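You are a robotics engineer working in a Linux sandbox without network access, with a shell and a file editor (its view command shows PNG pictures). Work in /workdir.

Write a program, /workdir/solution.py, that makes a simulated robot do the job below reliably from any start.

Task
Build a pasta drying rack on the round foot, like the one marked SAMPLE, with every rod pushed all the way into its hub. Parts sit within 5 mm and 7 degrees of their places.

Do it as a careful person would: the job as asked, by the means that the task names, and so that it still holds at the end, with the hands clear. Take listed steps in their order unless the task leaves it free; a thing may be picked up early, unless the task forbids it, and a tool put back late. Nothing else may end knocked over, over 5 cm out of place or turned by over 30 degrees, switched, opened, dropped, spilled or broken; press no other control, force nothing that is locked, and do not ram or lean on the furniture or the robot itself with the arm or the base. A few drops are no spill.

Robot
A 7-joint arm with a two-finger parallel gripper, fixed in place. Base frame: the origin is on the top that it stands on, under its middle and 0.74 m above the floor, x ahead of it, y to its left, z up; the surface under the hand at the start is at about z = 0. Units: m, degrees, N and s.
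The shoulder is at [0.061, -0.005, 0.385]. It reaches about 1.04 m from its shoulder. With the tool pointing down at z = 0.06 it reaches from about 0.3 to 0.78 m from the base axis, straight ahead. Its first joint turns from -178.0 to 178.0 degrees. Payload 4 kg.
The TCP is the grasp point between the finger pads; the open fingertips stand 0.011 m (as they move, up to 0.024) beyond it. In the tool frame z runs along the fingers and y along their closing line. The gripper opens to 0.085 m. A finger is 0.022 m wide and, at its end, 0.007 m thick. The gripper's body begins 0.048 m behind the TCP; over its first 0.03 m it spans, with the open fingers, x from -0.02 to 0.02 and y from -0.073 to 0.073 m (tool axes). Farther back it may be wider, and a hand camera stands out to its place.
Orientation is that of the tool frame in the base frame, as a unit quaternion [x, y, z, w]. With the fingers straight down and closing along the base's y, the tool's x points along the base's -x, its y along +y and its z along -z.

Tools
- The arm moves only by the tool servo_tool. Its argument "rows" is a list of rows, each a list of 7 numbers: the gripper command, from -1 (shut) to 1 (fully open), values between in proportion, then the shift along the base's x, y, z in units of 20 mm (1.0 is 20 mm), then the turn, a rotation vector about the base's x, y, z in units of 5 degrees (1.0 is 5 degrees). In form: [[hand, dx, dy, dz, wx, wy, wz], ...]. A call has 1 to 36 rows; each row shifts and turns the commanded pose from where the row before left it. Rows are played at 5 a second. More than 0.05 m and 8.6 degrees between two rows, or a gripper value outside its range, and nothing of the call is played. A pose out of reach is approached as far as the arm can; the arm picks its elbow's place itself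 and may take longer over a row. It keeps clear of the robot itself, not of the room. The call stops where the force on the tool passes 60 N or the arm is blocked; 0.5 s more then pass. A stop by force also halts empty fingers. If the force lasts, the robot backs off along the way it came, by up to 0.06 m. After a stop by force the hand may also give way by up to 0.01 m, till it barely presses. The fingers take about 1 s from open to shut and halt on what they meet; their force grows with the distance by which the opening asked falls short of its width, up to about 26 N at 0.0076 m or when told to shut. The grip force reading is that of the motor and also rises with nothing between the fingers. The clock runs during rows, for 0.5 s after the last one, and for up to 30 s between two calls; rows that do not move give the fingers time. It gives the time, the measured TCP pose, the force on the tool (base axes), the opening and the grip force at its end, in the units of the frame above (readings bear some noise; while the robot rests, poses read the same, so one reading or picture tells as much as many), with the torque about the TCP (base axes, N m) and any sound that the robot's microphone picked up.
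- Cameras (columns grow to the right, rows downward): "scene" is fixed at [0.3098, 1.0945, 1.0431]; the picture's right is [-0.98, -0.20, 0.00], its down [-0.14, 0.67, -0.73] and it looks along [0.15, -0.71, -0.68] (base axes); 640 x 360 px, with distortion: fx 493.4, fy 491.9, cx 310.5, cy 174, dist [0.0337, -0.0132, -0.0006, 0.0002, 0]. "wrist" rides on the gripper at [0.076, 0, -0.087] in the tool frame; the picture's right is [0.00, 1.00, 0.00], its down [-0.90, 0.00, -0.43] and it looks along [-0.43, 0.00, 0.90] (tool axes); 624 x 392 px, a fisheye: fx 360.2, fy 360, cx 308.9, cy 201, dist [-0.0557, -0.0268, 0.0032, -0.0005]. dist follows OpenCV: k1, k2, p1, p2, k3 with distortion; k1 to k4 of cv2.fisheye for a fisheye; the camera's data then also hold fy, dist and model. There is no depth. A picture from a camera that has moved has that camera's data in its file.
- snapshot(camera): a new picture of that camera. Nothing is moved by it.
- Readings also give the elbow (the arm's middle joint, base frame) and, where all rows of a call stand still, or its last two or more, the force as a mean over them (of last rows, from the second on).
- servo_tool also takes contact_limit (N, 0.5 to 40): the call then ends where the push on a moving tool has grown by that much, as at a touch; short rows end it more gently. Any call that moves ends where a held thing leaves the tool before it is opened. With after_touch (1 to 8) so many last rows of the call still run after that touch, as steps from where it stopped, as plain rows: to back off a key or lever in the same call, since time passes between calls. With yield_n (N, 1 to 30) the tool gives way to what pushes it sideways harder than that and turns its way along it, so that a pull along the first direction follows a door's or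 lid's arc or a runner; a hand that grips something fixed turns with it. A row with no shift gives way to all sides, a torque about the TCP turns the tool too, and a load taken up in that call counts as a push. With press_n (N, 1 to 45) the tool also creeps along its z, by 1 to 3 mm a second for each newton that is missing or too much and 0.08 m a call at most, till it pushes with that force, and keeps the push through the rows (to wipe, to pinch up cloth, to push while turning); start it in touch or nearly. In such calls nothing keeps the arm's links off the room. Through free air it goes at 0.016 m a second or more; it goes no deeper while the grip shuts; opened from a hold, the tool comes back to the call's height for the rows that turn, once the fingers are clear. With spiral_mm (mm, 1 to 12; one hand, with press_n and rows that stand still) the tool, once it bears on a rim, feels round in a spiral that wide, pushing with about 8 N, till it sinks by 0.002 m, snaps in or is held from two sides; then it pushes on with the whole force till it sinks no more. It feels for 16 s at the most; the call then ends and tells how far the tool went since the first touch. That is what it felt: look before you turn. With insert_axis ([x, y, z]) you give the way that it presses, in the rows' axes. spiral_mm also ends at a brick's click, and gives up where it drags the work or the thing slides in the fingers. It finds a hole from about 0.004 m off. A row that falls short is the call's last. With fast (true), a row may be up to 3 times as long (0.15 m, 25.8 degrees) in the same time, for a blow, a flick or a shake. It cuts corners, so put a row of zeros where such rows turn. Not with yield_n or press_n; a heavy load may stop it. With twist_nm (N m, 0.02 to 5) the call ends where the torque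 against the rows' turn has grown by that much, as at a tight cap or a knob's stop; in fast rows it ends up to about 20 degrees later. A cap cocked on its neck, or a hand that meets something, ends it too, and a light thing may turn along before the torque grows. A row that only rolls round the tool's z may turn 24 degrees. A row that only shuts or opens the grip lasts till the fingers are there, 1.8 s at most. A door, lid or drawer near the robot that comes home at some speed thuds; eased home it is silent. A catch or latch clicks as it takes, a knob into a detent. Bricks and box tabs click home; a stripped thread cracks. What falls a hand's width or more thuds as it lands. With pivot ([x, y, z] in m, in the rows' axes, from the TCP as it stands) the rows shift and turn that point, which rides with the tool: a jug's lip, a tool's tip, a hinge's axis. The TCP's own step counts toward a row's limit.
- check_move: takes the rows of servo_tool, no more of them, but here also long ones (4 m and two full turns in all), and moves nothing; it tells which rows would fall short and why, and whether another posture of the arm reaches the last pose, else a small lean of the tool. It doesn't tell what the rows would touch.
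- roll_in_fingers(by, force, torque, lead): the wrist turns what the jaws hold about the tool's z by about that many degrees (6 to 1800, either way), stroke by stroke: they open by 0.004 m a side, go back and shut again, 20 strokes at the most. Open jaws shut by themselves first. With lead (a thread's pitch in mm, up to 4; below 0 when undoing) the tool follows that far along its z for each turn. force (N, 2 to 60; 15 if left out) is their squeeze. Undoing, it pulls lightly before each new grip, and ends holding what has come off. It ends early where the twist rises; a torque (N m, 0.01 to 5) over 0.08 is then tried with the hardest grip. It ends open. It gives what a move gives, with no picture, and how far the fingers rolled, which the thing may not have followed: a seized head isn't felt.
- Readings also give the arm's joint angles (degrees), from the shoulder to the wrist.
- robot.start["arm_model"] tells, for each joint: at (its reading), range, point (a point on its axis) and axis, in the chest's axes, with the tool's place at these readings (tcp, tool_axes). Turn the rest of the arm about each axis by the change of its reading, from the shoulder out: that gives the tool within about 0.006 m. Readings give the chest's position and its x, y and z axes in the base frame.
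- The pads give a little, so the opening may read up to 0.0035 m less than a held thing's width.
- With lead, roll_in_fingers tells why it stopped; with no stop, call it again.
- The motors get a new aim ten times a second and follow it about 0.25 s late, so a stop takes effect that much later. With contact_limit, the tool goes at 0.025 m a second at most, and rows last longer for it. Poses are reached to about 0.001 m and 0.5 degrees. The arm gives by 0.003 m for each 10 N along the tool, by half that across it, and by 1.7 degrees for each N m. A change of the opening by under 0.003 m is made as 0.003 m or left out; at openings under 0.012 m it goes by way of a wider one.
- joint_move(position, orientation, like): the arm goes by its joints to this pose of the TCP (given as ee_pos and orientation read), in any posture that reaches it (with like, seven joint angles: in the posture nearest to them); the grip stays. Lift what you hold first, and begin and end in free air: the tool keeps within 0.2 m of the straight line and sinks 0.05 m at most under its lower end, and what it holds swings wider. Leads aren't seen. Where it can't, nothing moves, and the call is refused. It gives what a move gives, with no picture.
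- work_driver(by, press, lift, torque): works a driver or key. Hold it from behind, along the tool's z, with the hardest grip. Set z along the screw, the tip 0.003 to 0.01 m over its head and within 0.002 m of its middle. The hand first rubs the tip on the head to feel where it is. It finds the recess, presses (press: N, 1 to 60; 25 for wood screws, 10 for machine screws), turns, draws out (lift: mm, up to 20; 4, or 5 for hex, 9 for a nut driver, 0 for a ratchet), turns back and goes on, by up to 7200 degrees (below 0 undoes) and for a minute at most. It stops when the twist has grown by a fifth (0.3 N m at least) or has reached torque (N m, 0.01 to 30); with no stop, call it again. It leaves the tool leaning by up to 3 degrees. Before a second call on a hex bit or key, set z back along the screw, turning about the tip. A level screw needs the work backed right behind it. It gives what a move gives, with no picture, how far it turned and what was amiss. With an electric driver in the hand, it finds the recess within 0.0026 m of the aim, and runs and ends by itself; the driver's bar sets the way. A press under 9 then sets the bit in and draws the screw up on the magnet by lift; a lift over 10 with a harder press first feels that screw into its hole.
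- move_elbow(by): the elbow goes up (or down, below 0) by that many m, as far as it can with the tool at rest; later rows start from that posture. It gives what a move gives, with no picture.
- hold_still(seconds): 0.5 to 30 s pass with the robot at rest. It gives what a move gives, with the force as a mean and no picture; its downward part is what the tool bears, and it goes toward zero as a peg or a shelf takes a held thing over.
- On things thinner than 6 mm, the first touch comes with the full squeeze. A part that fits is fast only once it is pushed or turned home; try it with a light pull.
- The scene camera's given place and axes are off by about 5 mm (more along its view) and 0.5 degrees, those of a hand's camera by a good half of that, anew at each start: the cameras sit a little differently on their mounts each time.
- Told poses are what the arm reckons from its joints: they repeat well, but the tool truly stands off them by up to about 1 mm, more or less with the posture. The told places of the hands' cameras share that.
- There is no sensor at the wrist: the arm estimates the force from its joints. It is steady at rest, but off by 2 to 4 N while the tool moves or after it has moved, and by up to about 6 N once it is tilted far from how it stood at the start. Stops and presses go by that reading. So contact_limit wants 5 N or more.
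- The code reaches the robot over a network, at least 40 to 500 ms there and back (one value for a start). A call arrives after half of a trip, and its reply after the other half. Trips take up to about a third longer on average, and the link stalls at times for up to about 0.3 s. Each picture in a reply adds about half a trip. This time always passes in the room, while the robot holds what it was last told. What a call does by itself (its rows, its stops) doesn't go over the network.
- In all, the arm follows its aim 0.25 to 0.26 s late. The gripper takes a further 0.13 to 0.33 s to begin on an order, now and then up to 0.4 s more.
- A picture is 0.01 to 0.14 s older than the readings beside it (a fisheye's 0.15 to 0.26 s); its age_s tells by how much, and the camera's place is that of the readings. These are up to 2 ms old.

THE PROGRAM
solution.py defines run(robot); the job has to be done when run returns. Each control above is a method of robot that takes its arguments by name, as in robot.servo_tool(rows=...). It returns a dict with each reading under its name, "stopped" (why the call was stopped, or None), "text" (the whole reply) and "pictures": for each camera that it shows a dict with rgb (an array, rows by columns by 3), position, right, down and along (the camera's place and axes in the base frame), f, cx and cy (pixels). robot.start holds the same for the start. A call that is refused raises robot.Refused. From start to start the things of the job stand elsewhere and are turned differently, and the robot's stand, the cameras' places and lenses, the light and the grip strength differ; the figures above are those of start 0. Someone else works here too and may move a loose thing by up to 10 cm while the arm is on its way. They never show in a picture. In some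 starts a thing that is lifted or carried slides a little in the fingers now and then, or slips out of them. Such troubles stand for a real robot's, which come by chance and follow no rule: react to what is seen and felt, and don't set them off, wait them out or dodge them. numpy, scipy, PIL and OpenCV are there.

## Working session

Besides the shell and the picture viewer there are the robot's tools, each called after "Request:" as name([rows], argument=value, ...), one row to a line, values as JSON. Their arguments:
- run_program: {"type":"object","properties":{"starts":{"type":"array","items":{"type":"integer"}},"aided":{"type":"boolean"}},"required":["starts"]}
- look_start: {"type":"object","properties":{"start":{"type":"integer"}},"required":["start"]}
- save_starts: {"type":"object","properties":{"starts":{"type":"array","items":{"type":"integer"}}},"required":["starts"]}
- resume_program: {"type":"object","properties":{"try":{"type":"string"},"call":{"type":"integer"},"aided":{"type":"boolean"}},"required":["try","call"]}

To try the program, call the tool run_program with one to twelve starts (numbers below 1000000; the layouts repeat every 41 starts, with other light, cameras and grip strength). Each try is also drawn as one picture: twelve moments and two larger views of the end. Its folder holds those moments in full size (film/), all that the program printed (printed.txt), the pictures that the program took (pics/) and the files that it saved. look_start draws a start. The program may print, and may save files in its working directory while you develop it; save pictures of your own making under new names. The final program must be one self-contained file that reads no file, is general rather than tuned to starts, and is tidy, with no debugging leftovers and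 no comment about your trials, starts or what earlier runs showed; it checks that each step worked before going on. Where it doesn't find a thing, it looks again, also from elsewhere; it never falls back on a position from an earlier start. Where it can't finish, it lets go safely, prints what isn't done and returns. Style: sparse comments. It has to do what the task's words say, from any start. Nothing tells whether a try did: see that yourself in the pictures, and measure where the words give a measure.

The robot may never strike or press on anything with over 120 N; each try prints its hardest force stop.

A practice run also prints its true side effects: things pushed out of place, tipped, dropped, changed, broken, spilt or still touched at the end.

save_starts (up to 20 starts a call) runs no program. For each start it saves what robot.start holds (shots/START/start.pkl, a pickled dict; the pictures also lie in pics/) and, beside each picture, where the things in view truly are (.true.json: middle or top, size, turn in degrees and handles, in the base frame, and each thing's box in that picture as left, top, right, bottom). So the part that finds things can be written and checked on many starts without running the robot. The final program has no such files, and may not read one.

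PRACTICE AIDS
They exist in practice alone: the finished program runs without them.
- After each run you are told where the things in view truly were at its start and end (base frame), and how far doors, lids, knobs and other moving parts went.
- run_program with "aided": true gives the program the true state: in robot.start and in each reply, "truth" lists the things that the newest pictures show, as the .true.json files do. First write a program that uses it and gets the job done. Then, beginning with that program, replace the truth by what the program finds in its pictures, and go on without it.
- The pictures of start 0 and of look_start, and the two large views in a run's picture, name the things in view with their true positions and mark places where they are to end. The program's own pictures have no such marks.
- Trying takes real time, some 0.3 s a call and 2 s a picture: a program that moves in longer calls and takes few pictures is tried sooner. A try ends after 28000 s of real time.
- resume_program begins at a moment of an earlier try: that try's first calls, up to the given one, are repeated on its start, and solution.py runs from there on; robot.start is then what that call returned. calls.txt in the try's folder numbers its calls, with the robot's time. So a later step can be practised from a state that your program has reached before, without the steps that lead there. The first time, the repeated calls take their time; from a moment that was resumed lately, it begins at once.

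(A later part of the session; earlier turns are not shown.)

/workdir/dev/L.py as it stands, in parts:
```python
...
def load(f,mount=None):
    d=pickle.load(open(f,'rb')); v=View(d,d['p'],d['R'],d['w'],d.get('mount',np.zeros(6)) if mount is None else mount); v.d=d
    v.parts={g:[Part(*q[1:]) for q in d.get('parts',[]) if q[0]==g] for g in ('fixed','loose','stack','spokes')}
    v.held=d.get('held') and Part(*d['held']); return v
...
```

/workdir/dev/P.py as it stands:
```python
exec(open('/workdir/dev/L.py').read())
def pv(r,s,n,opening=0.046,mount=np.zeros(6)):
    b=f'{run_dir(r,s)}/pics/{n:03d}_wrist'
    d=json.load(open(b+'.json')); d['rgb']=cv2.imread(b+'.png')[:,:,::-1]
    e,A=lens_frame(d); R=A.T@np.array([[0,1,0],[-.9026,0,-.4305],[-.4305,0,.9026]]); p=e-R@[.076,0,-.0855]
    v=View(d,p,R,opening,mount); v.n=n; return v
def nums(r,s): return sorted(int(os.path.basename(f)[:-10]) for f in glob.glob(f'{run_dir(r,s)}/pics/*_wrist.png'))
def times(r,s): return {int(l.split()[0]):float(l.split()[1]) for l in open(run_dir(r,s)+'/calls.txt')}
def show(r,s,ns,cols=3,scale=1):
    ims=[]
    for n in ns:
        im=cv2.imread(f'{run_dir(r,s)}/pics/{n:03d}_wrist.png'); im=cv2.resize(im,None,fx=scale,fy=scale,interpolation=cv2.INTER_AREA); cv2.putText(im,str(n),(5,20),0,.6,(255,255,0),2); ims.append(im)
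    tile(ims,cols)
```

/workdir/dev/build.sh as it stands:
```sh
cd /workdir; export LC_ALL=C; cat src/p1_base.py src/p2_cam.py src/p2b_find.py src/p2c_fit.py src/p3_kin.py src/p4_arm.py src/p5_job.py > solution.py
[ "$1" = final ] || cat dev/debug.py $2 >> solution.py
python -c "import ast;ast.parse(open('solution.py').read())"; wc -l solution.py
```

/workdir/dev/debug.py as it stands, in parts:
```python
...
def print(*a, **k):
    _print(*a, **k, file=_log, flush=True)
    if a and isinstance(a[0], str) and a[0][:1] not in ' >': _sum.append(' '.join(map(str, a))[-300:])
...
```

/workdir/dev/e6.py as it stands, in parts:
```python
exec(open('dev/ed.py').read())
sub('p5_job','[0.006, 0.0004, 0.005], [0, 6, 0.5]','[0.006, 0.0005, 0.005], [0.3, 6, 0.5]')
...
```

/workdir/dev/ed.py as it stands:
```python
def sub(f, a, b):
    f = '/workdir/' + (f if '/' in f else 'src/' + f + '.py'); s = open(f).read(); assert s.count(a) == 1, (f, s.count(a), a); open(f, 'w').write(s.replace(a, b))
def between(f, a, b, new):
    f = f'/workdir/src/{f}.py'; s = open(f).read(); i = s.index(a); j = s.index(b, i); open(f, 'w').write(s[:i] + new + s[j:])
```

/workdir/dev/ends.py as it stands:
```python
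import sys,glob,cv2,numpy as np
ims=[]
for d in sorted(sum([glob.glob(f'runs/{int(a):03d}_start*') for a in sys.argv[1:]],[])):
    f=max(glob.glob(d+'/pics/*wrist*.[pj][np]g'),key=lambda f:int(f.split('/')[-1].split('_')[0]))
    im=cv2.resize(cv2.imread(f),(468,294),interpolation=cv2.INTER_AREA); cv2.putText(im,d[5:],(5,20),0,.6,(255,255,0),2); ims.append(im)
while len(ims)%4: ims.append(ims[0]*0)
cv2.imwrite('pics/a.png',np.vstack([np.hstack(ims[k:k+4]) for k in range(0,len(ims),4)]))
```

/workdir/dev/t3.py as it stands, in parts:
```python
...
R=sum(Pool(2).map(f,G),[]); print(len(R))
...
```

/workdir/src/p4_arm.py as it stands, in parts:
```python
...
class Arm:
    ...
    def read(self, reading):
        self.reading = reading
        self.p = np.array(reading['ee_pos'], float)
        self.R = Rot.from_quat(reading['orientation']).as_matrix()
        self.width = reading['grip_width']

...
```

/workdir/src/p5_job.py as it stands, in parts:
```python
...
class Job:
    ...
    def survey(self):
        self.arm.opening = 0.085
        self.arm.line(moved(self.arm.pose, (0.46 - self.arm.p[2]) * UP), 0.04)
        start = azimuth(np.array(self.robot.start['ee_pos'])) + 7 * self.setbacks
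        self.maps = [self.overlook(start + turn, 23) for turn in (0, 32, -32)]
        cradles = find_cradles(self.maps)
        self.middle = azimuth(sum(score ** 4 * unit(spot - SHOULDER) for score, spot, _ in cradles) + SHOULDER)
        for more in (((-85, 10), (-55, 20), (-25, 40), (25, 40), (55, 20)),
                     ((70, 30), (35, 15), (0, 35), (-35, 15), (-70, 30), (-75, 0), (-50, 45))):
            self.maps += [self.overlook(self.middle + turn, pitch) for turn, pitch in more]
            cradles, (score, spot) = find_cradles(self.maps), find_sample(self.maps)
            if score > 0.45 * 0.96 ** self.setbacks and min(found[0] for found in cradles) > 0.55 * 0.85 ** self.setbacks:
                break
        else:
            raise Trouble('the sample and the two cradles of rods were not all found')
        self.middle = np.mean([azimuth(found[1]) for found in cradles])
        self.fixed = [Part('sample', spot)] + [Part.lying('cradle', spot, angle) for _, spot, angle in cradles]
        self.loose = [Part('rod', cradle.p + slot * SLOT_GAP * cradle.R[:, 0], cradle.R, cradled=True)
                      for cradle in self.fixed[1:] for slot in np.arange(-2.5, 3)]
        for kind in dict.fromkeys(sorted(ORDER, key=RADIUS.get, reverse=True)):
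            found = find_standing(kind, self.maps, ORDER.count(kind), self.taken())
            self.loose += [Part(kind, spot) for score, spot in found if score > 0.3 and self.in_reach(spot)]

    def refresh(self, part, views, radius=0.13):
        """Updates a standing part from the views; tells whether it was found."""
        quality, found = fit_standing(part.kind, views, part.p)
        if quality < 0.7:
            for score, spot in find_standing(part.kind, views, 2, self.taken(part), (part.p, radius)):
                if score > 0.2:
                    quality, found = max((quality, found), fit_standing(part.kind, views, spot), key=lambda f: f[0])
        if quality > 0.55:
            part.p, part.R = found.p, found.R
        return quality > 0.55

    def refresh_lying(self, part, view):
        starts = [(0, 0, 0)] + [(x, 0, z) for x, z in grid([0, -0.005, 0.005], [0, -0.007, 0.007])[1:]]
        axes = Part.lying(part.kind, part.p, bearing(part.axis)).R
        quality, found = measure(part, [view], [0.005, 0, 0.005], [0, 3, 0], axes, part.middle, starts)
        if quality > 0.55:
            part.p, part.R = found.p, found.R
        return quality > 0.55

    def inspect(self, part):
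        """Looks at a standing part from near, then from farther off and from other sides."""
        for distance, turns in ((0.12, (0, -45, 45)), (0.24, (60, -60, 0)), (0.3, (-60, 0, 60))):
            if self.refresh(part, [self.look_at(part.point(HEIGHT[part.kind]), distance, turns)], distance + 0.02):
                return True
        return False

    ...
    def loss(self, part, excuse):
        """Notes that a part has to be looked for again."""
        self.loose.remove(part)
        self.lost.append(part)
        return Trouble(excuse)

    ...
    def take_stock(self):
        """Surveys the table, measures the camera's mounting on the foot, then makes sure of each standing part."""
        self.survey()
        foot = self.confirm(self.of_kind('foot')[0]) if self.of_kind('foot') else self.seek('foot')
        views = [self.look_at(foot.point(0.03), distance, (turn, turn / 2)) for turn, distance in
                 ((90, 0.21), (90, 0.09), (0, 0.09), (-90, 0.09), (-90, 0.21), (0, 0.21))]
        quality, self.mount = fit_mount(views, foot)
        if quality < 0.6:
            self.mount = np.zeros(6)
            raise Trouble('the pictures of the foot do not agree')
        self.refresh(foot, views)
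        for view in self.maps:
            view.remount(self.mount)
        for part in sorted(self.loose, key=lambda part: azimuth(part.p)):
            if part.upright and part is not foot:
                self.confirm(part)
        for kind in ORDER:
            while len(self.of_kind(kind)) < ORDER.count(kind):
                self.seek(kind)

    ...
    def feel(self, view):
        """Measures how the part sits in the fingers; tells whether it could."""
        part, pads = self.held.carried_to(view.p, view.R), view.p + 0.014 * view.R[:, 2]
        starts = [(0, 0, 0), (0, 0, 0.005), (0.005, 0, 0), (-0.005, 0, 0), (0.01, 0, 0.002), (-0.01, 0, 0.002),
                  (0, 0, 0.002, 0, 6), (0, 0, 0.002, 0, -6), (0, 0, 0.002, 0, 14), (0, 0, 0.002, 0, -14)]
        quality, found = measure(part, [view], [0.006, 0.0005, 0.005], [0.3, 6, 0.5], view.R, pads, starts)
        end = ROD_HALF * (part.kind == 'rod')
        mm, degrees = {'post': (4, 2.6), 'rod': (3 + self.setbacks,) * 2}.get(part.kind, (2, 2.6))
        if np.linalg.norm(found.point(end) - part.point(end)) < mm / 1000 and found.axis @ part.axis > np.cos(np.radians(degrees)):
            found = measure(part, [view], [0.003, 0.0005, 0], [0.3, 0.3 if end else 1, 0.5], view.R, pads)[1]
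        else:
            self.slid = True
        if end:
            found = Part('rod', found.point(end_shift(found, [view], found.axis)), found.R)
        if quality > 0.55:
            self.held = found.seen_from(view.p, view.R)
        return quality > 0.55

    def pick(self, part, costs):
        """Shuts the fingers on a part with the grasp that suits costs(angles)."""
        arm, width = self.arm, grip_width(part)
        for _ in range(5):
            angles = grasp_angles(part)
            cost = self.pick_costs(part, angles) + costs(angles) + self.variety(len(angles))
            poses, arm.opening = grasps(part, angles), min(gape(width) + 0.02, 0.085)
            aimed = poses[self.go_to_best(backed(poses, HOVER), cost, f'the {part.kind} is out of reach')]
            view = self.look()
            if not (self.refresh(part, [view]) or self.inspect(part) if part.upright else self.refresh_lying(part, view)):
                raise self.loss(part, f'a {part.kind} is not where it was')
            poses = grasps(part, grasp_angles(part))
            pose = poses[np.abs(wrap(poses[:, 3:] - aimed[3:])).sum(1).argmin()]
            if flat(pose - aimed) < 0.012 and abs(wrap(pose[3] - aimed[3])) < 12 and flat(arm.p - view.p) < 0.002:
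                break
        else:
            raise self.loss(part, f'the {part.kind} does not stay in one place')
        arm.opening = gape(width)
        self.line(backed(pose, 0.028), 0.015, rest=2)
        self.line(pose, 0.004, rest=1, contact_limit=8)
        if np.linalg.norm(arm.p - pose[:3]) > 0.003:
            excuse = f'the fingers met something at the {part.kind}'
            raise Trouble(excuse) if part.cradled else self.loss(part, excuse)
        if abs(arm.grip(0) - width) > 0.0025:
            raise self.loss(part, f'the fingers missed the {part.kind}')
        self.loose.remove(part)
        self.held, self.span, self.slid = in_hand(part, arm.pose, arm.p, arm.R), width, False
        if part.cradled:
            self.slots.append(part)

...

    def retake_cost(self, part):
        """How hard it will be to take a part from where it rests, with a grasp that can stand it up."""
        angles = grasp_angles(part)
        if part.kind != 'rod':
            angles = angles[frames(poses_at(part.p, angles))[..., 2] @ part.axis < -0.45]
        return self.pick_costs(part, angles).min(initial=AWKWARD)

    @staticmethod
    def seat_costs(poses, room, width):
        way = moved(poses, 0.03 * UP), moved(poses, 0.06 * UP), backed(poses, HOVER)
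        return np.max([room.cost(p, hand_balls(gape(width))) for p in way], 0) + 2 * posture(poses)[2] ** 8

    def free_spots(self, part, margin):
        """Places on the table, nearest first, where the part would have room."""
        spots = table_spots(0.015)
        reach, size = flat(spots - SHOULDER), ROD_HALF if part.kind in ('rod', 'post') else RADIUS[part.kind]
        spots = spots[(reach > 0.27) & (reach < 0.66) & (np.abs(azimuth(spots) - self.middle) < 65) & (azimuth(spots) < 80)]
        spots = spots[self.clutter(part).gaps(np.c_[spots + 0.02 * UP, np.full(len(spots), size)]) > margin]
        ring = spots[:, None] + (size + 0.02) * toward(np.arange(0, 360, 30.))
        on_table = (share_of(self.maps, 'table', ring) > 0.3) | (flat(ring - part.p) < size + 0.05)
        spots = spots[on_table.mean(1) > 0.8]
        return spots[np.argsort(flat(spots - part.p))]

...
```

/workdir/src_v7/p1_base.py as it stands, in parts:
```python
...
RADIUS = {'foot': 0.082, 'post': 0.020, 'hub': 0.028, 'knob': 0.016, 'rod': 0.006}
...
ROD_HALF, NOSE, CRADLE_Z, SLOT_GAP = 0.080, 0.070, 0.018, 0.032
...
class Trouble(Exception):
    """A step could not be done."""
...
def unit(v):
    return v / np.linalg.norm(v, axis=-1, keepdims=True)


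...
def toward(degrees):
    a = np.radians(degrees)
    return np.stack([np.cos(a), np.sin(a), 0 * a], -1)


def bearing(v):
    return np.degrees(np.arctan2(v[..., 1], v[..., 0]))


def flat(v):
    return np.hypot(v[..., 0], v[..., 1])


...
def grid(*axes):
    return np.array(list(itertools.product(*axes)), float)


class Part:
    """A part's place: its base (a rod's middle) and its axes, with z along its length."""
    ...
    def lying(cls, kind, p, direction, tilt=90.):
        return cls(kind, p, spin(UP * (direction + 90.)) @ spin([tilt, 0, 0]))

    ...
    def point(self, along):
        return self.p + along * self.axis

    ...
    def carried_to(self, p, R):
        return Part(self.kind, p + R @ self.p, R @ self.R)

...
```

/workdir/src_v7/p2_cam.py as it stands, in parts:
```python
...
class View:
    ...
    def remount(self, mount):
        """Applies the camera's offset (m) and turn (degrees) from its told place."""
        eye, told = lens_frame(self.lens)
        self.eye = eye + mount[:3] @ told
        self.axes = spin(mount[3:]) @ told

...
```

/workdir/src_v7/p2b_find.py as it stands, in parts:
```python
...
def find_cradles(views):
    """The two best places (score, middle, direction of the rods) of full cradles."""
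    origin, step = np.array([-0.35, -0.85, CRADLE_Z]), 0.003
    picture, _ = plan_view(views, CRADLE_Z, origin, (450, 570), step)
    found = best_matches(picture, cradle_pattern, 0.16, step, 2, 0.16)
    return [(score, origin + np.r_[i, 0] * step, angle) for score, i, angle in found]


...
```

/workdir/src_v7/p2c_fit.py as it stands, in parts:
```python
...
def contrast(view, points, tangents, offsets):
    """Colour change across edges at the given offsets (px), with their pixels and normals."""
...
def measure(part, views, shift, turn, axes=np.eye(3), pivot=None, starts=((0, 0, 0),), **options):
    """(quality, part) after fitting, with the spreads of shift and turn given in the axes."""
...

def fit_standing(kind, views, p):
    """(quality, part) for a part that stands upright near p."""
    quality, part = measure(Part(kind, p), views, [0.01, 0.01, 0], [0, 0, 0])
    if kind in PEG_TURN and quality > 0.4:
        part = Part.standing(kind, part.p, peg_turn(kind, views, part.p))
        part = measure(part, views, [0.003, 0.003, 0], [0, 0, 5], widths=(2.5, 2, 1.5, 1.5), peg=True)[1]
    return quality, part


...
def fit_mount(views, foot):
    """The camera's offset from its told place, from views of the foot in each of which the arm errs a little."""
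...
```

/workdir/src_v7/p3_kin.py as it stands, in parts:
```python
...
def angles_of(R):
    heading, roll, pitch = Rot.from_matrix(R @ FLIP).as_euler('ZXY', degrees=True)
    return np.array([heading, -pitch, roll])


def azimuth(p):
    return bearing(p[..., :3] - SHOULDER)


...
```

View /workdir/pics/a.png

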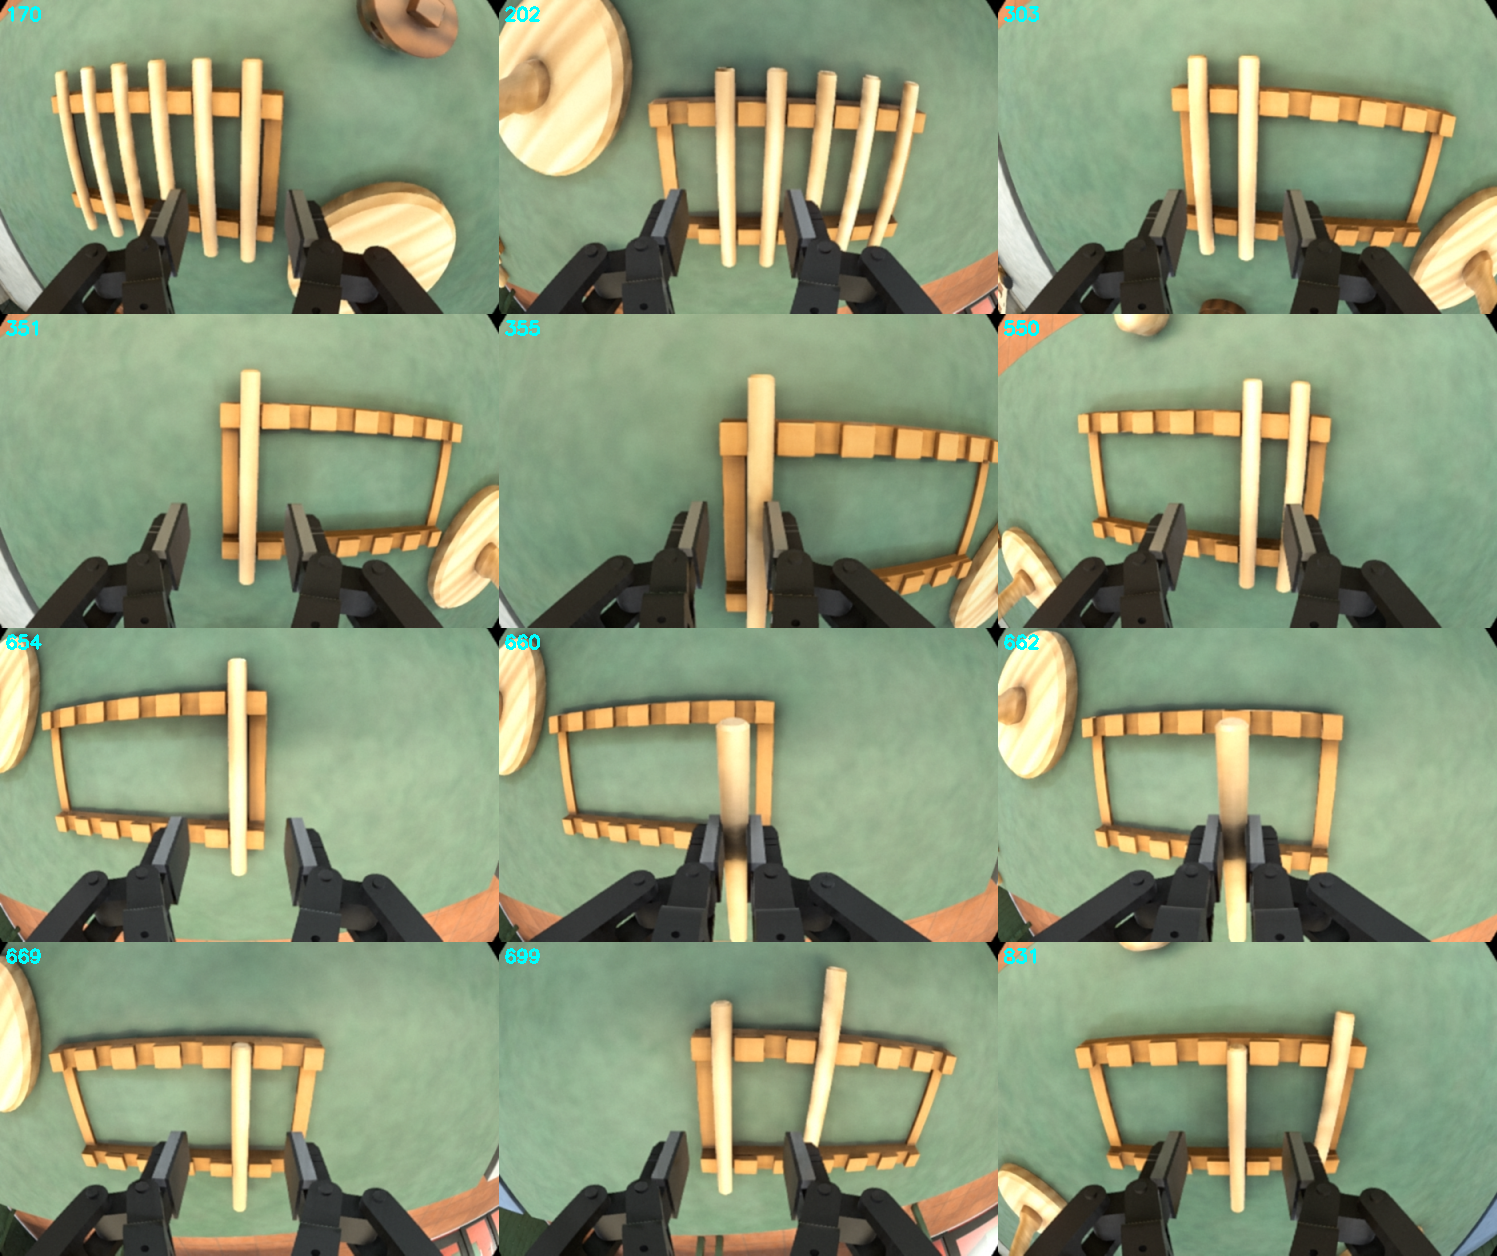

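```bash
cd /workdir && cat > /tmp/m.py <<'E'
exec(open('dev/P.py').read())
N=nums(59,96); print([n for n in N if 625<n<705], N[-14:])
show(59,96,[309,556,630,660,675,N[N.index(675)+1],838,N[N.index(838)+1],N[N.index(838)+2]],3,.8)
print([(n,pv(59,96,n).p.round(3)) for n in N[1:20]])
E
python /tmp/m.py
```

```text
[626, 630, 631, 635, 637, 640, 643, 646, 649, 654, 660, 662, 669, 675, 679, 680, 683, 692, 695, 699, 700] [822, 826, 828, 831, 838, 841, 845, 847, 852, 854, 856, 858, 860, 861]
[(5, array([ 0.493, -0.165,  0.471])), (7, array([0.515, 0.091, 0.471])), (11, array([ 0.34 , -0.371,  0.471])), (14, array([ 0.052, -0.4  ,  0.47 ])), (16, array([ 0.278, -0.393,  0.47 ])), (19, array([ 0.531, -0.283,  0.47 ])), (21, array([0.579, 0.18 , 0.47 ])), (24, array([0.355, 0.34 , 0.47 ])), (28, array([ 0.362, -0.107,  0.143])), (31, array([ 0.341, -0.098,  0.24 ])), (33, array([ 0.356, -0.103,  0.118])), (36, array([ 0.356, -0.103,  0.119])), (40, array([ 0.356, -0.103,  0.119])), (42, array([ 0.341, -0.098,  0.239])), (45, array([ 0.341, -0.098,  0.24 ])), (47, array([ 0.639, -0.325,  0.16 ])), (50, array([ 0.53 , -0.1  ,  0.166])), (52, array([ 0.619, -0.116,  0.27 ])), (55, array([ 0.65 , -0.026,  0.166]))]
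```

View /workdir/pics/a.png

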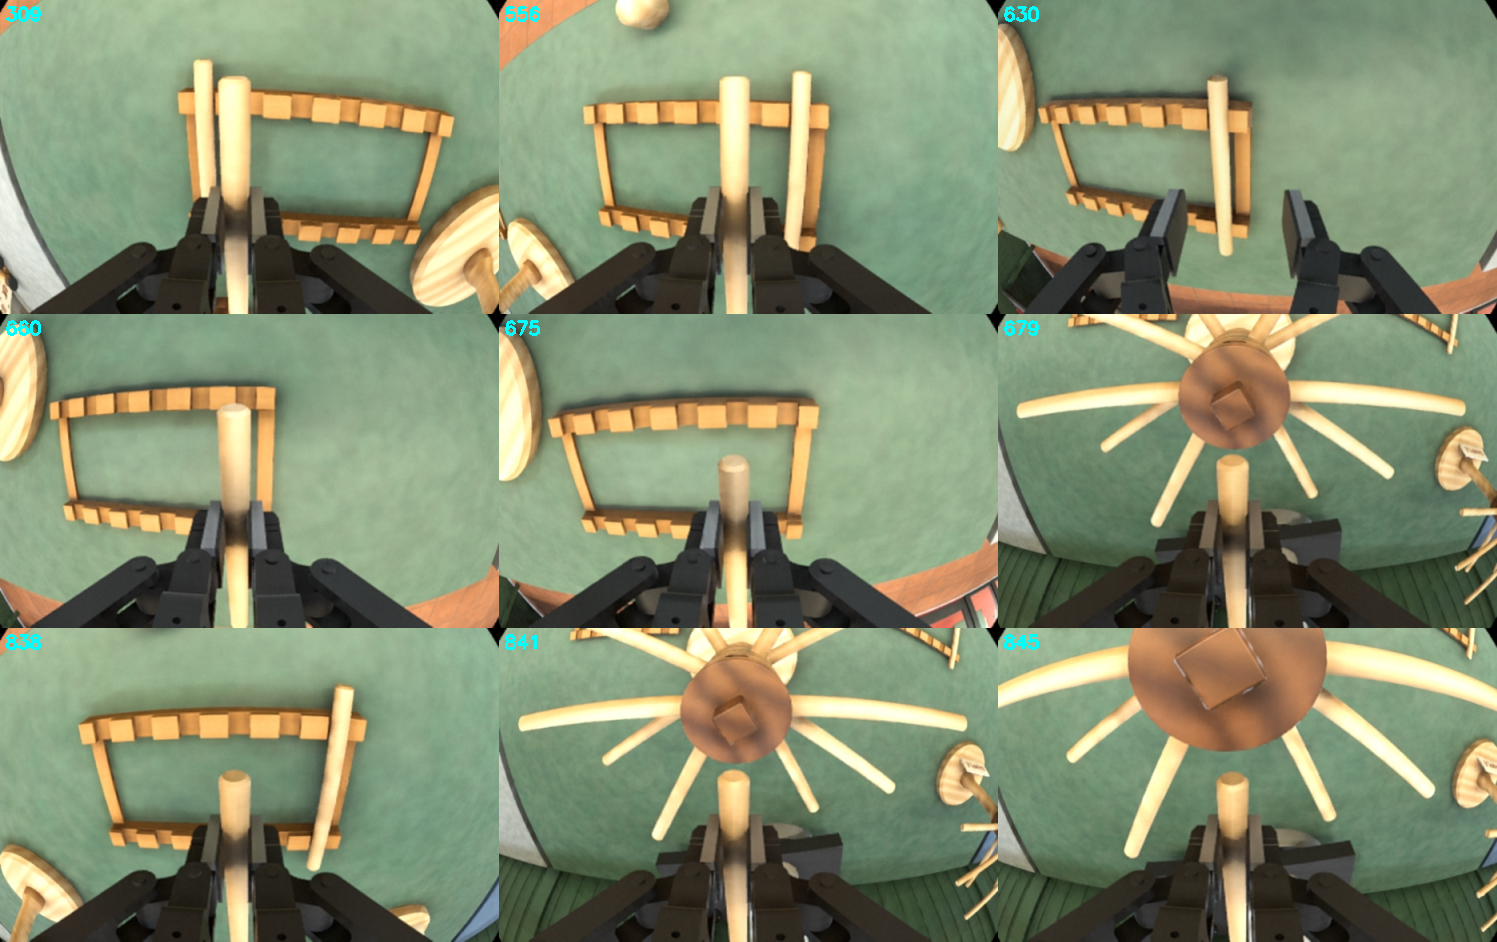

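```bash
cd /workdir && cat > /tmp/m.py <<'E'
exec(open('dev/P.py').read())
views=[pv(59,96,n,.085) for n in (31,33,36,40,42,45)]
q,m=fit_mount(views,Part('foot',np.array([.337,-.105,0]))); print(q,m); np.save('/tmp/m96.npy',m)
for mm in (np.zeros(6),m):
    maps=[pv(59,96,n,.085,mm) for n in (5,7,11,14,16,19,21,24)]
    t=time.time(); print(find_cradles(maps),time.time()-t)
print('true',np.mean([[.514,-.347],[.524,-.317]],0),np.mean([[.574,.152],[.583,.182]],0))
E
python /tmp/m.py; grep -h -B3 "^  pick rod" runs/058_start67/log.txt | head -24 | cut -c1-170; ls -d runs/*/ | wc -l; ls runs/*/v100.pkl | wc -l
```

```text
0.9122807017543859 [ 0.0043  0.0009 -0.0058  0.0321 -0.328  -0.0784]
[(np.float32(0.841217), array([0.577, 0.176, 0.018]), np.int64(165)), (np.float32(0.81750876), array([ 0.523, -0.325,  0.018]), np.int64(162))] 2.522927761077881
[(np.float32(0.8314574), array([ 0.52 , -0.331,  0.018]), np.int64(162)), (np.float32(0.82196885), array([0.577, 0.17 , 0.018]), np.int64(165))] 2.4146831035614014
true [ 0.519 -0.332] [0.5785 0.167 ]
> add_rod [2,0] t=222
      m [v37] q0.86 rod[434.1 221.1  18. ]y172.3 d[-2.6 -4.3  0. ] tilt 1.7
    play True None miss [ 0.4  0.1 -0.3] pose [-7.7 -7.5  0. ] F [0.5, -0.1, 0.5] 
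  pick rod[434.1 221.1  18. ]y172.3 f -> None w=0.0117 pose=[ 0.456  0.218  0.032 -7.74  -7.5    0.   ] q=[24.3, 55.9, -2.4, 98.2, -4.1, 32.2, -29.8] rod[-20.4   0.   16.
--
> add_rod [2,2] t=266
      m [v43] q0.90 rod[437.6 253.5  18. ]y172.8 d[-2.4 -3.8 -0. ] tilt 1.2
    play True None miss [0.8 0.4 0.1] pose [-7.2  0.   0. ] F [-0.9, -0.5, -0.7] 
  pick rod[437.6 253.5  18. ]y172.8 f -> None w=0.0117 pose=[ 0.457  0.251  0.032 -7.249  0.     0.   ] q=[31.5, 54.7, -1.1, 101.2, 2.5, 24.4, -41.6] rod[-20.8   0.   14.
--
> add_rod [2,1] t=309
      m [v49] q0.86 rod[442.7 286.2  18. ]y172.2 d[-0.7 -2.9  0. ] tilt 1.8
    play True None miss [-0.9 -0.1  0.2] pose [-7.8  0.   0. ] F [-0.9, 0.9, 0.6] 
  pick rod[442.7 286.2  18. ]y172.2 f -> None w=0.0117 pose=[ 0.462  0.283  0.032 -7.784  0.     0.   ] q=[34.3, 55.9, -0.9, 96.8, 1.4, 27.4, -43.8] rod[-19.9   0.   14.3
--
> add_rod [2,3] t=350
      m [v55] q0.90 rod[446.5 318.3  18. ]y172.2 d[-0.2 -2.6 -0. ] tilt 1.8
    play True None miss [ 0.3 -0.2 -0.1] pose [-7.8  0.   0. ] F [0.4, 0.4, 0.3] 
  pick rod[446.5 318.3  18. ]y172.2 f -> None w=0.0117 pose=[ 0.466  0.316  0.032 -7.779  0.     0.   ] q=[37.1, 57.4, -0.9, 91.8, 1.6, 30.9, -46.6] rod[-20.3   0.   14.1
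--
> add_rod [3,0] t=442
      m [v67] q0.92 rod[451.  350.7  18. ]y172.3 d[ 1. -2. -0.] tilt 1.7
    play True None miss [ 0.  -1.   0.5] pose [-7.7  0.  10. ] F [-1.0, 0.1, 0.5] 
  pick rod[451.  350.7  18. ]y172.3 f -> None w=0.0117 pose=[ 0.47   0.345  0.033 -7.69   0.    10.   ] q=[31.1, 57.0, -7.4, 95.5, -3.2, 20.9, -39.4] rod[-20.3   0.   16.
169
98
```

```bash
cd /workdir && cat > /tmp/e.py <<'E'
exec(open('dev/ed.py').read())
sub('p2c_fit','''def fit_standing(kind, views, p):''','''def length_shift(rod, view):
    """Roughly how far the rod must slide along itself to cover only what looks like a rod; 0 if it does so already."""
    along = np.arange(-130, 131) / 1000
    core = rod.point(along[:, None])
    across = RADIUS['rod'] * unit(np.cross(rod.axis, view.eye - core))
    edges = sum(np.tanh(contrast(view, core + k * across, rod.axis, np.arange(-2, 2.1))[0].max(1) / 6) ** 3 for k in (-1, 1))
    wood, seen = view.read(view.wood, core)
    cover = np.convolve(seen * (wood * (0.6 + 0.7 * edges) - 1), np.ones(int(2000 * ROD_HALF) + 1), 'valid')
    shifts = along[:len(cover)] + ROD_HALF
    cover -= 100 * np.abs(shifts)
    return shifts[cover.argmax()] * (cover.max() > cover[len(cover) // 2] + 5)


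def fit_lying(part, view):
    """(quality, part) for a part that lies about where it is thought to."""
    axes = Part.lying(part.kind, part.p, bearing(part.axis)).R
    found = []
    for x in (0, -0.005, 0.005, -0.01, 0.01):
        guess = Part(part.kind, part.p + x * axes[:, 0], part.R)
        for _ in range(3):
            quality, fitted = measure(guess, [view], [0.005, 0, 0.005], [0, 3, 0], axes, guess.middle, grid([0], [0], [0, -0.007, 0.007]))
            shift = length_shift(fitted, view) if part.kind == 'rod' else 0
            if not shift:
                found.append((quality - 3 * flat(fitted.p - part.p), fitted))
                break
            guess = Part(part.kind, fitted.point(shift), fitted.R)
    return max(found, key=lambda f: f[0], default=(0., part))


def fit_standing(kind, views, p):''')
E
python /tmp/e.py; cat > /tmp/m.py <<'E'
exec(open('dev/P.py').read())
m=np.load('/tmp/m96.npy')
cr=Part.lying('cradle',np.array([0.577, 0.176, 0.018]),165); cr2=Part.lying('cradle',np.array([0.523, -0.325,  0.018]),162)
for n,c,slots in ((351,cr,(2.5,-2.5)),(442,cr,(2.5,-2.5)),(456,cr,(2.5,-2.5)),(615,cr,(2.5,-2.5)),(630,cr,(2.5,-2.5)),(654,cr,(2.5,-2.5)),(669,cr,(1.5,-1.5)),(831,cr2,(.5,-.5)),(699,cr2,(2.5,-2.5))):
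    v=pv(59,96,n,.046,m)
    rod=min((Part('rod',c.p+s*SLOT_GAP*c.R[:,0],c.R) for s in slots),key=lambda r:abs((r.p-v.p)@c.R[:,0]))
    t=time.time(); q,f=fit_lying(rod,v); print(n,round(q,2),f.p,((f.p-rod.p)@c.R*1e3).round(1),round(time.time()-t,2))
for n in (309,556,660,662,675,679,838,841,845):
    v=pv(59,96,n,.0117,m); a=angles_of(v.R)
    grip=v.p+0.0145*v.R[:,2]; rod=Part.lying('rod',grip-0.02*toward(a[0]),a[0])
    q,f=measure(rod,[v],[0.0001,0.0005,0.005],[0.3,6,0.5],v.R,grip)
    print(n,round(q,2),length_shift(rod,v),length_shift(f,v))
E
python /tmp/m.py
```

```text
351 0.96 [0.6004 0.2463 0.018 ] [ 6.   0.  -4.4] 0.17
442 0.97 [0.6007 0.2466 0.018 ] [ 5.7  0.  -4.6] 0.17
456 0.98 [0.601  0.2468 0.018 ] [ 5.4  0.  -4.9] 0.22
615 0.85 [0.6026 0.2493 0.018 ] [ 2.6  0.  -5.8] 0.33
630 0.85 [0.6038 0.249  0.018 ] [ 2.6  0.  -7. ] 0.18
654 0.98 [0.6037 0.249  0.018 ] [ 2.6 -0.  -6.9] 0.18
669 0.9 [0.6146 0.2078 0.018 ] [  7.6   0.  -28.1] 0.32
831 0.87 [ 0.4896 -0.3394  0.018 ] [ 8.1  0.  27.3] 0.25
699 0.93 [ 0.4919 -0.4098  0.018 ] [10.3  0.   3.4] 0.14
309 0.56 0.0 0.0
556 0.85 0.0 0.0
660 0.36 0.0 0.0
662 0.72 -0.0 -0.0
675 0.44 -0.023999999999999994 -0.023999999999999994
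679 0.5 0.0 0.0
838 0.47 -0.023999999999999994 -0.022999999999999993
841 0.48 0.0 0.0
845 0.29 -0.024999999999999994 -0.023999999999999994
```

```bash
cd /workdir && cat > dev/rodset.py <<'E'
exec(open('dev/L.py').read())
import re
L,H=[],[]
for d in sorted(glob.glob('runs/05[1278]_start*')):
    if not os.path.exists(d+'/v100.pkl'): continue
    lines=open(d+'/log.txt').read().splitlines()
    for i,l in enumerate(lines):
        if l.startswith('  pick rod'):
            m=re.search(r'm \[v(\d+)\] q([\d.]+) rod\[(.*?)\]y([-\d.]+) d\[(.*?)\]',lines[i-2])
            if m: L.append((d,int(m[1]),float(m[2]),np.array(m[3].split(),float)/1e3,float(m[4]),np.array(m[5].split(),float)/1e3))
        m=re.match(r'  feel v(\d+) -> True rod',l)
        if m and os.path.exists(f'{d}/v{int(m[1])+1}.pkl'):
            h=pickle.load(open(f'{d}/v{int(m[1])+1}.pkl','rb'))['held']
            if h: H.append((d,int(m[1]),h))
pickle.dump((L,H),open('/tmp/rodset.pkl','wb')); print(len(L),len(H))
E
python dev/rodset.py; nproc; cat > /tmp/m.py <<'E'
exec(open('dev/L.py').read())
import multiprocessing as mp
cv2.setNumThreads(1)
L,H=pickle.load(open('/tmp/rodset.pkl','rb'))
def one(a):
    d,n,q,p,y,dd=a; v=load(f'{d}/v{n}.pkl'); rod=Part.lying('rod',p,y); rng=np.random.default_rng(n)
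    out=[]
    for sx,sz in ((0,0),(0.009,0.008),(0.005,0.035)):
        g=Part.lying('rod',(p+rod.R@[rng.uniform(-sx,sx),0,rng.uniform(-sz,sz)]) if sx else p-dd,y+rng.uniform(-2,2))
        qq,f=fit_lying(g,v); out.append([qq,*((f.p-p)@rod.R*1e3)[[0,2]]])
    return out
def two(a):
    d,n,h=a; v=load(f'{d}/v{n}.pkl'); rod=Part(*h).carried_to(v.p,v.R)
    return [v.p[2]]+[length_shift(Part('rod',rod.point(s),rod.R),v)+s for s in (0,.008,-.008,.018,-.018,.03,-.03)]
with mp.Pool() as P:
    R=np.array(P.map(one,L)); S=np.array(P.map(two,H))
for k in range(3):
    bad=(R[:,k,0]<.55)|(abs(R[:,k,1])>1.5)|(abs(R[:,k,2])>4)
    print(k,bad.sum(),[(L[i][0][5:],L[i][1],L[i][2],R[i,k].round(1).tolist()) for i in np.flatnonzero(bad)][:8])
for name,sel in (('lift',S[:,0]<.15),('sight',S[:,0]>.15)):
    print(name,sel.sum(),(abs(S[sel,1:])>0.0101).sum(0))
print([(H[i][0][5:],H[i][1],S[i,1].round(3)) for i in np.flatnonzero(S[:,1])][:20])
E
OMP_NUM_THREADS=1 OPENBLAS_NUM_THREADS=1 python /tmp/m.py
```

```text
564 1130
2
0 17 [('051_start42', 67, 0.78, [0.9, -0.0, -4.7]), ('051_start55', 81, 0.78, [1.0, -0.1, 5.0]), ('052_start45', 104, 0.76, [1.0, -0.0, 10.0]), ('052_start48', 95, 0.83, [1.0, -0.0, -4.8]), ('052_start48', 128, 0.83, [1.0, -0.0, -6.7]), ('052_start49', 57, 0.75, [0.9, -0.0, -5.9]), ('052_start50', 42, 0.84, [1.0, 0.0, -6.4]), ('052_start50', 57, 0.85, [1.0, 0.0, -5.9])]
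1 38 [('051_start41', 108, 1.0, [0.8, 0.1, -4.8]), ('051_start44', 43, 0.89, [0.7, -0.0, -6.8]), ('051_start46', 98, 1.0, [0.8, -0.0, -4.6]), ('051_start47', 108, 1.0, [0.8, 0.0, -4.5]), ('051_start55', 57, 0.99, [0.8, 0.1, 4.8]), ('051_start55', 81, 0.78, [1.0, -0.1, 5.0]), ('052_start45', 104, 0.76, [1.0, -0.0, 10.0]), ('052_start48', 95, 0.83, [1.0, -0.0, -4.8])]
2 24 [('051_start42', 67, 0.78, [0.9, -0.0, -4.7]), ('051_start55', 81, 0.78, [1.0, -0.1, 5.0]), ('052_start45', 104, 0.76, [1.0, -0.0, 10.0]), ('052_start48', 95, 0.83, [1.0, -0.0, -4.8]), ('052_start48', 128, 0.83, [1.0, -0.0, -6.7]), ('052_start49', 50, 0.85, [0.9, -0.0, -5.5]), ('052_start49', 57, 0.75, [0.9, -0.0, -7.6]), ('052_start49', 90, 0.84, [0.9, -0.0, -4.2])]
lift 565 [0 0 0 0 0 0 0]
sight 565 [ 15  60 162 536 163 509 122]
[('051_start47', 104, np.float64(0.029)), ('052_start76', 50, np.float64(0.033)), ('052_start76', 84, np.float64(0.033)), ('052_start76', 103, np.float64(0.033)), ('052_start76', 125, np.float64(0.033)), ('057_start62', 42, np.float64(0.03)), ('058_start68', 104, np.float64(0.03)), ('058_start70', 94, np.float64(0.029)), ('058_start70', 114, np.float64(0.028)), ('058_start77', 56, np.float64(0.027)), ('058_start82', 96, np.float64(0.032)), ('058_start82', 114, np.float64(0.032)), ('058_start84', 108, np.float64(0.031)), ('058_start84', 115, np.float64(0.035)), ('058_start84', 122, np.float64(0.031))]
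```

```bash
cd /workdir && cat > /tmp/e.py <<'E'
exec(open('dev/ed.py').read())
between('p2c_fit','def fit_lying','def fit_standing','''def fit_lying(part, view):
    """(quality, part) for a part that lies about where it is thought to."""
    axes, found = Part.lying(part.kind, part.p, bearing(part.axis)).R, [(0., part)]
    for start in grid([0, -0.005, 0.005, -0.01, 0.01], [0], [0, -0.007, 0.007]):
        guess = Part(part.kind, part.p + axes @ start, part.R)
        for _ in range(3):
            quality, fitted = measure(guess, [view], [0.005, 0, 0.005], [0, 3, 0], axes, guess.middle)
            shift = length_shift(fitted, view) if part.kind == 'rod' else 0
            if not shift:
                found.append((quality - 3 * flat(fitted.p - part.p), fitted))
                break
            guess = Part(part.kind, fitted.point(shift), fitted.R)
    return max(found, key=lambda f: f[0])


''')
between('p5_job','    def refresh_lying','    def inspect','''    @staticmethod
    def refresh_lying(part, view):
        quality, found = fit_lying(part, view)
        if quality > 0.53:
            part.p, part.R = found.p, found.R
        return quality > 0.53

''')
sub('p5_job','''        quality, found = measure(part, [view], [0.006, 0.0005, 0.005], [0.3, 6, 0.5], view.R, pads, starts)
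        end = ROD_HALF * (part.kind == 'rod')
''','''        freely = [view], [0.006, 0.0005, 0.005], [0.3, 6, 0.5], view.R, pads, starts
        quality, found = measure(part, *freely)
        end = ROD_HALF * (part.kind == 'rod')
        over_the_table = part.p[2] < 0.15
        if end and over_the_table and (shift := length_shift(found, view)):
            quality, found = measure(Part('rod', found.point(shift), found.R), *freely)
''')
sub('p5_job','''        self.middle = np.mean([azimuth(found[1]) for found in cradles])
        self.fixed = [Part('sample', spot)] + [Part.lying('cradle', spot, angle) for _, spot, angle in cradles]
        self.loose = [Part('rod', cradle.p + slot * SLOT_GAP * cradle.R[:, 0], cradle.R, cradled=True)
                      for cradle in self.fixed[1:] for slot in np.arange(-2.5, 3)]
''','''        self.fixed, self.loose = [Part('sample', spot)], []
        self.note_cradles(cradles)
''')
sub('p5_job','''    def refresh(self, part, views''','''    def note_cradles(self, cradles):
        self.middle = np.mean([azimuth(spot) for _, spot, _ in cradles])
        self.fixed[1:] = [Part.lying('cradle', spot, angle) for _, spot, angle in cradles]
        self.loose = [part for part in self.loose if not part.cradled]
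        self.loose += [Part('rod', cradle.p + slot * SLOT_GAP * cradle.R[:, 0], cradle.R, cradled=True)
                       for cradle in self.fixed[1:] for slot in np.arange(-2.5, 3)]

    def refresh(self, part, views''')
sub('p5_job','''            view.remount(self.mount)
''','''            view.remount(self.mount)
        self.note_cradles(find_cradles(self.maps))
''')
sub('p5_job','''            raise Trouble(excuse) if part.cradled else self.loss(part, excuse)''','''            raise Trouble(excuse) if part.cradled and self.setbacks < 2 else self.loss(part, excuse)''')
E
python /tmp/e.py; sed -i 's/; S=np.array(P.map(two,H))//; /^for name,sel/,$d' /tmp/m.py; time OMP_NUM_THREADS=1 OPENBLAS_NUM_THREADS=1 python /tmp/m.py; cat dev/restore.py; cat dev/drop.py; grep -n "refresh_lying" dev/*.py
```

```text
0 22 [('051_start42', 67, 0.78, [0.9, -0.0, -4.7]), ('051_start55', 81, 0.78, [1.0, -0.1, 5.0]), ('052_start45', 104, 0.76, [1.0, -0.0, 10.0]), ('052_start48', 95, 0.83, [1.0, -0.0, -4.8]), ('052_start48', 128, 0.83, [1.0, -0.0, -6.7]), ('052_start49', 50, 0.85, [1.0, -0.0, -5.5]), ('052_start49', 57, 0.75, [0.9, -0.0, -5.9]), ('052_start49', 90, 0.84, [1.0, -0.0, -4.2])]
1 21 [('051_start55', 81, 0.78, [1.0, -0.1, 5.0]), ('052_start45', 104, 0.76, [1.0, -0.0, 10.0]), ('052_start48', 95, 0.83, [1.0, -0.0, -4.8]), ('052_start48', 128, 0.83, [1.0, -0.0, -6.7]), ('052_start49', 50, 0.85, [1.0, -0.0, -5.5]), ('052_start49', 57, 0.75, [0.9, -0.0, -5.9]), ('052_start49', 90, 0.84, [1.0, -0.0, -4.2]), ('052_start49', 111, 0.84, [1.0, -0.0, -5.8])]
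2 24 [('051_start42', 67, 0.78, [0.9, -0.0, -4.8]), ('051_start55', 81, 0.78, [1.0, -0.1, 5.0]), ('052_start45', 104, 0.76, [1.0, -0.0, 10.0]), ('052_start48', 95, 0.83, [1.0, -0.0, -4.8]), ('052_start48', 128, 0.83, [1.0, -0.0, -6.7]), ('052_start49', 50, 0.85, [0.9, -0.0, -5.5]), ('052_start49', 57, 0.75, [0.9, -0.0, -7.6]), ('052_start49', 90, 0.84, [0.9, -0.0, -4.2])]

def restore(robot, f):
    import os
    robot.start['pictures'].update(robot.snapshot(camera='wrist')['pictures']); j = Job(robot); d = pickle.load(open(f, 'rb')); j.mount = d['mount']; _J[0] = j
    P = {g: [Part(*q[1:]) for q in d['parts'] if q[0] == g] for g in ('fixed', 'loose', 'stack', 'spokes')}
    j.fixed, j.loose, j.stack = P['fixed'], P['loose'], P['stack']
    j.spokes = dict(zip(d.get('keys', [(l, h) for l in (2, 3, 4) for h in (0, 2, 1, 3)]), P['spokes']))
    for q, c in zip(j.loose, d.get('cradled', [q.kind == 'rod' for q in j.loose])): q.cradled = c
    j.held = d['held'] and Part(*d['held']); j.middle = d.get('middle', azimuth((j.stack or j.of_kind('foot'))[0].p))
    j.slots = [Part('rod', *s, cradled=True) for s in d.get('slots', [])]
    j.span = d.get('span', j.arm.width)
    for i in range(7):
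        e = pickle.load(open(os.path.dirname(f) + f'/v{i}.pkl', 'rb')); j.maps.append(View(e, e['p'], e['R'], e['w'], j.mount))
    return j

_rng = [None]; _due = [None]; _count = [0]
_P = {'rod': 0.08, 'post': 0.35, 'hub': 0.5, 'knob': 0.5, 'foot': 0.3}
def _lift(self, f=Job.lift):
    if _rng[0] is None: _rng[0] = np.random.default_rng(int(self.robot.start['pictures']['wrist']['rgb'].sum()))
    _due[0] = _rng[0].integers(3, 36) if _rng[0].random() < _P[self.held.kind] and self.setbacks < 2 else None
    f(self)
Job.lift = _lift
def _play2(self, poses, rest=0, f=Arm.play, **o):
    if _due[0] is None or not _J[0].held or o: return f(self, poses, rest, **o)
    if _due[0] >= len(poses):
        _due[0] -= len(poses); return f(self, poses, rest, **o)
    k, _due[0], real = _due[0], None, self.robot
    class R:
        def servo_tool(s, rows):
            for r in rows[k:]: r[0] = min((_J[0].span + 0.03) / 0.0425 - 1, 1)
            real.servo_tool(rows=rows[:k + 3] + [[rows[-1][0], 0, 0, 0, 0, 0, 0]] * 2)
            o = real.servo_tool(rows=[[-1, 0, 0, 0, 0, 0, 0]]); o['stopped'] = 'injected'; return o
    print(f' INJECT {_J[0].held.kind} call {_T[1]}'); self.robot = R()
    try: return f(self, poses, rest, **o)
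    finally: self.robot = real
Arm.play = _play2
dev/fake.py:25:    refresh_lying=refresh
real	6m36.100s
user	11m15.046s
sys	0m2.728s
```

```bash
cd /workdir && bash dev/build.sh final && python dev/fake.py 2 2 2 4 | tail -4 && python dev/ends.py 59
```

```text
1977 solution.py
post 2 / 2 picks [0 0 0 2] setbacks [2] t 2.5
hub 2 / 2 picks [0 0 2] setbacks [2] t 6.5
knob 2 / 2 picks [0 0 0 2] setbacks [2] t 4.5
rod 4 / 4 picks [0 0 3 1] setbacks [4] t 1.0
```

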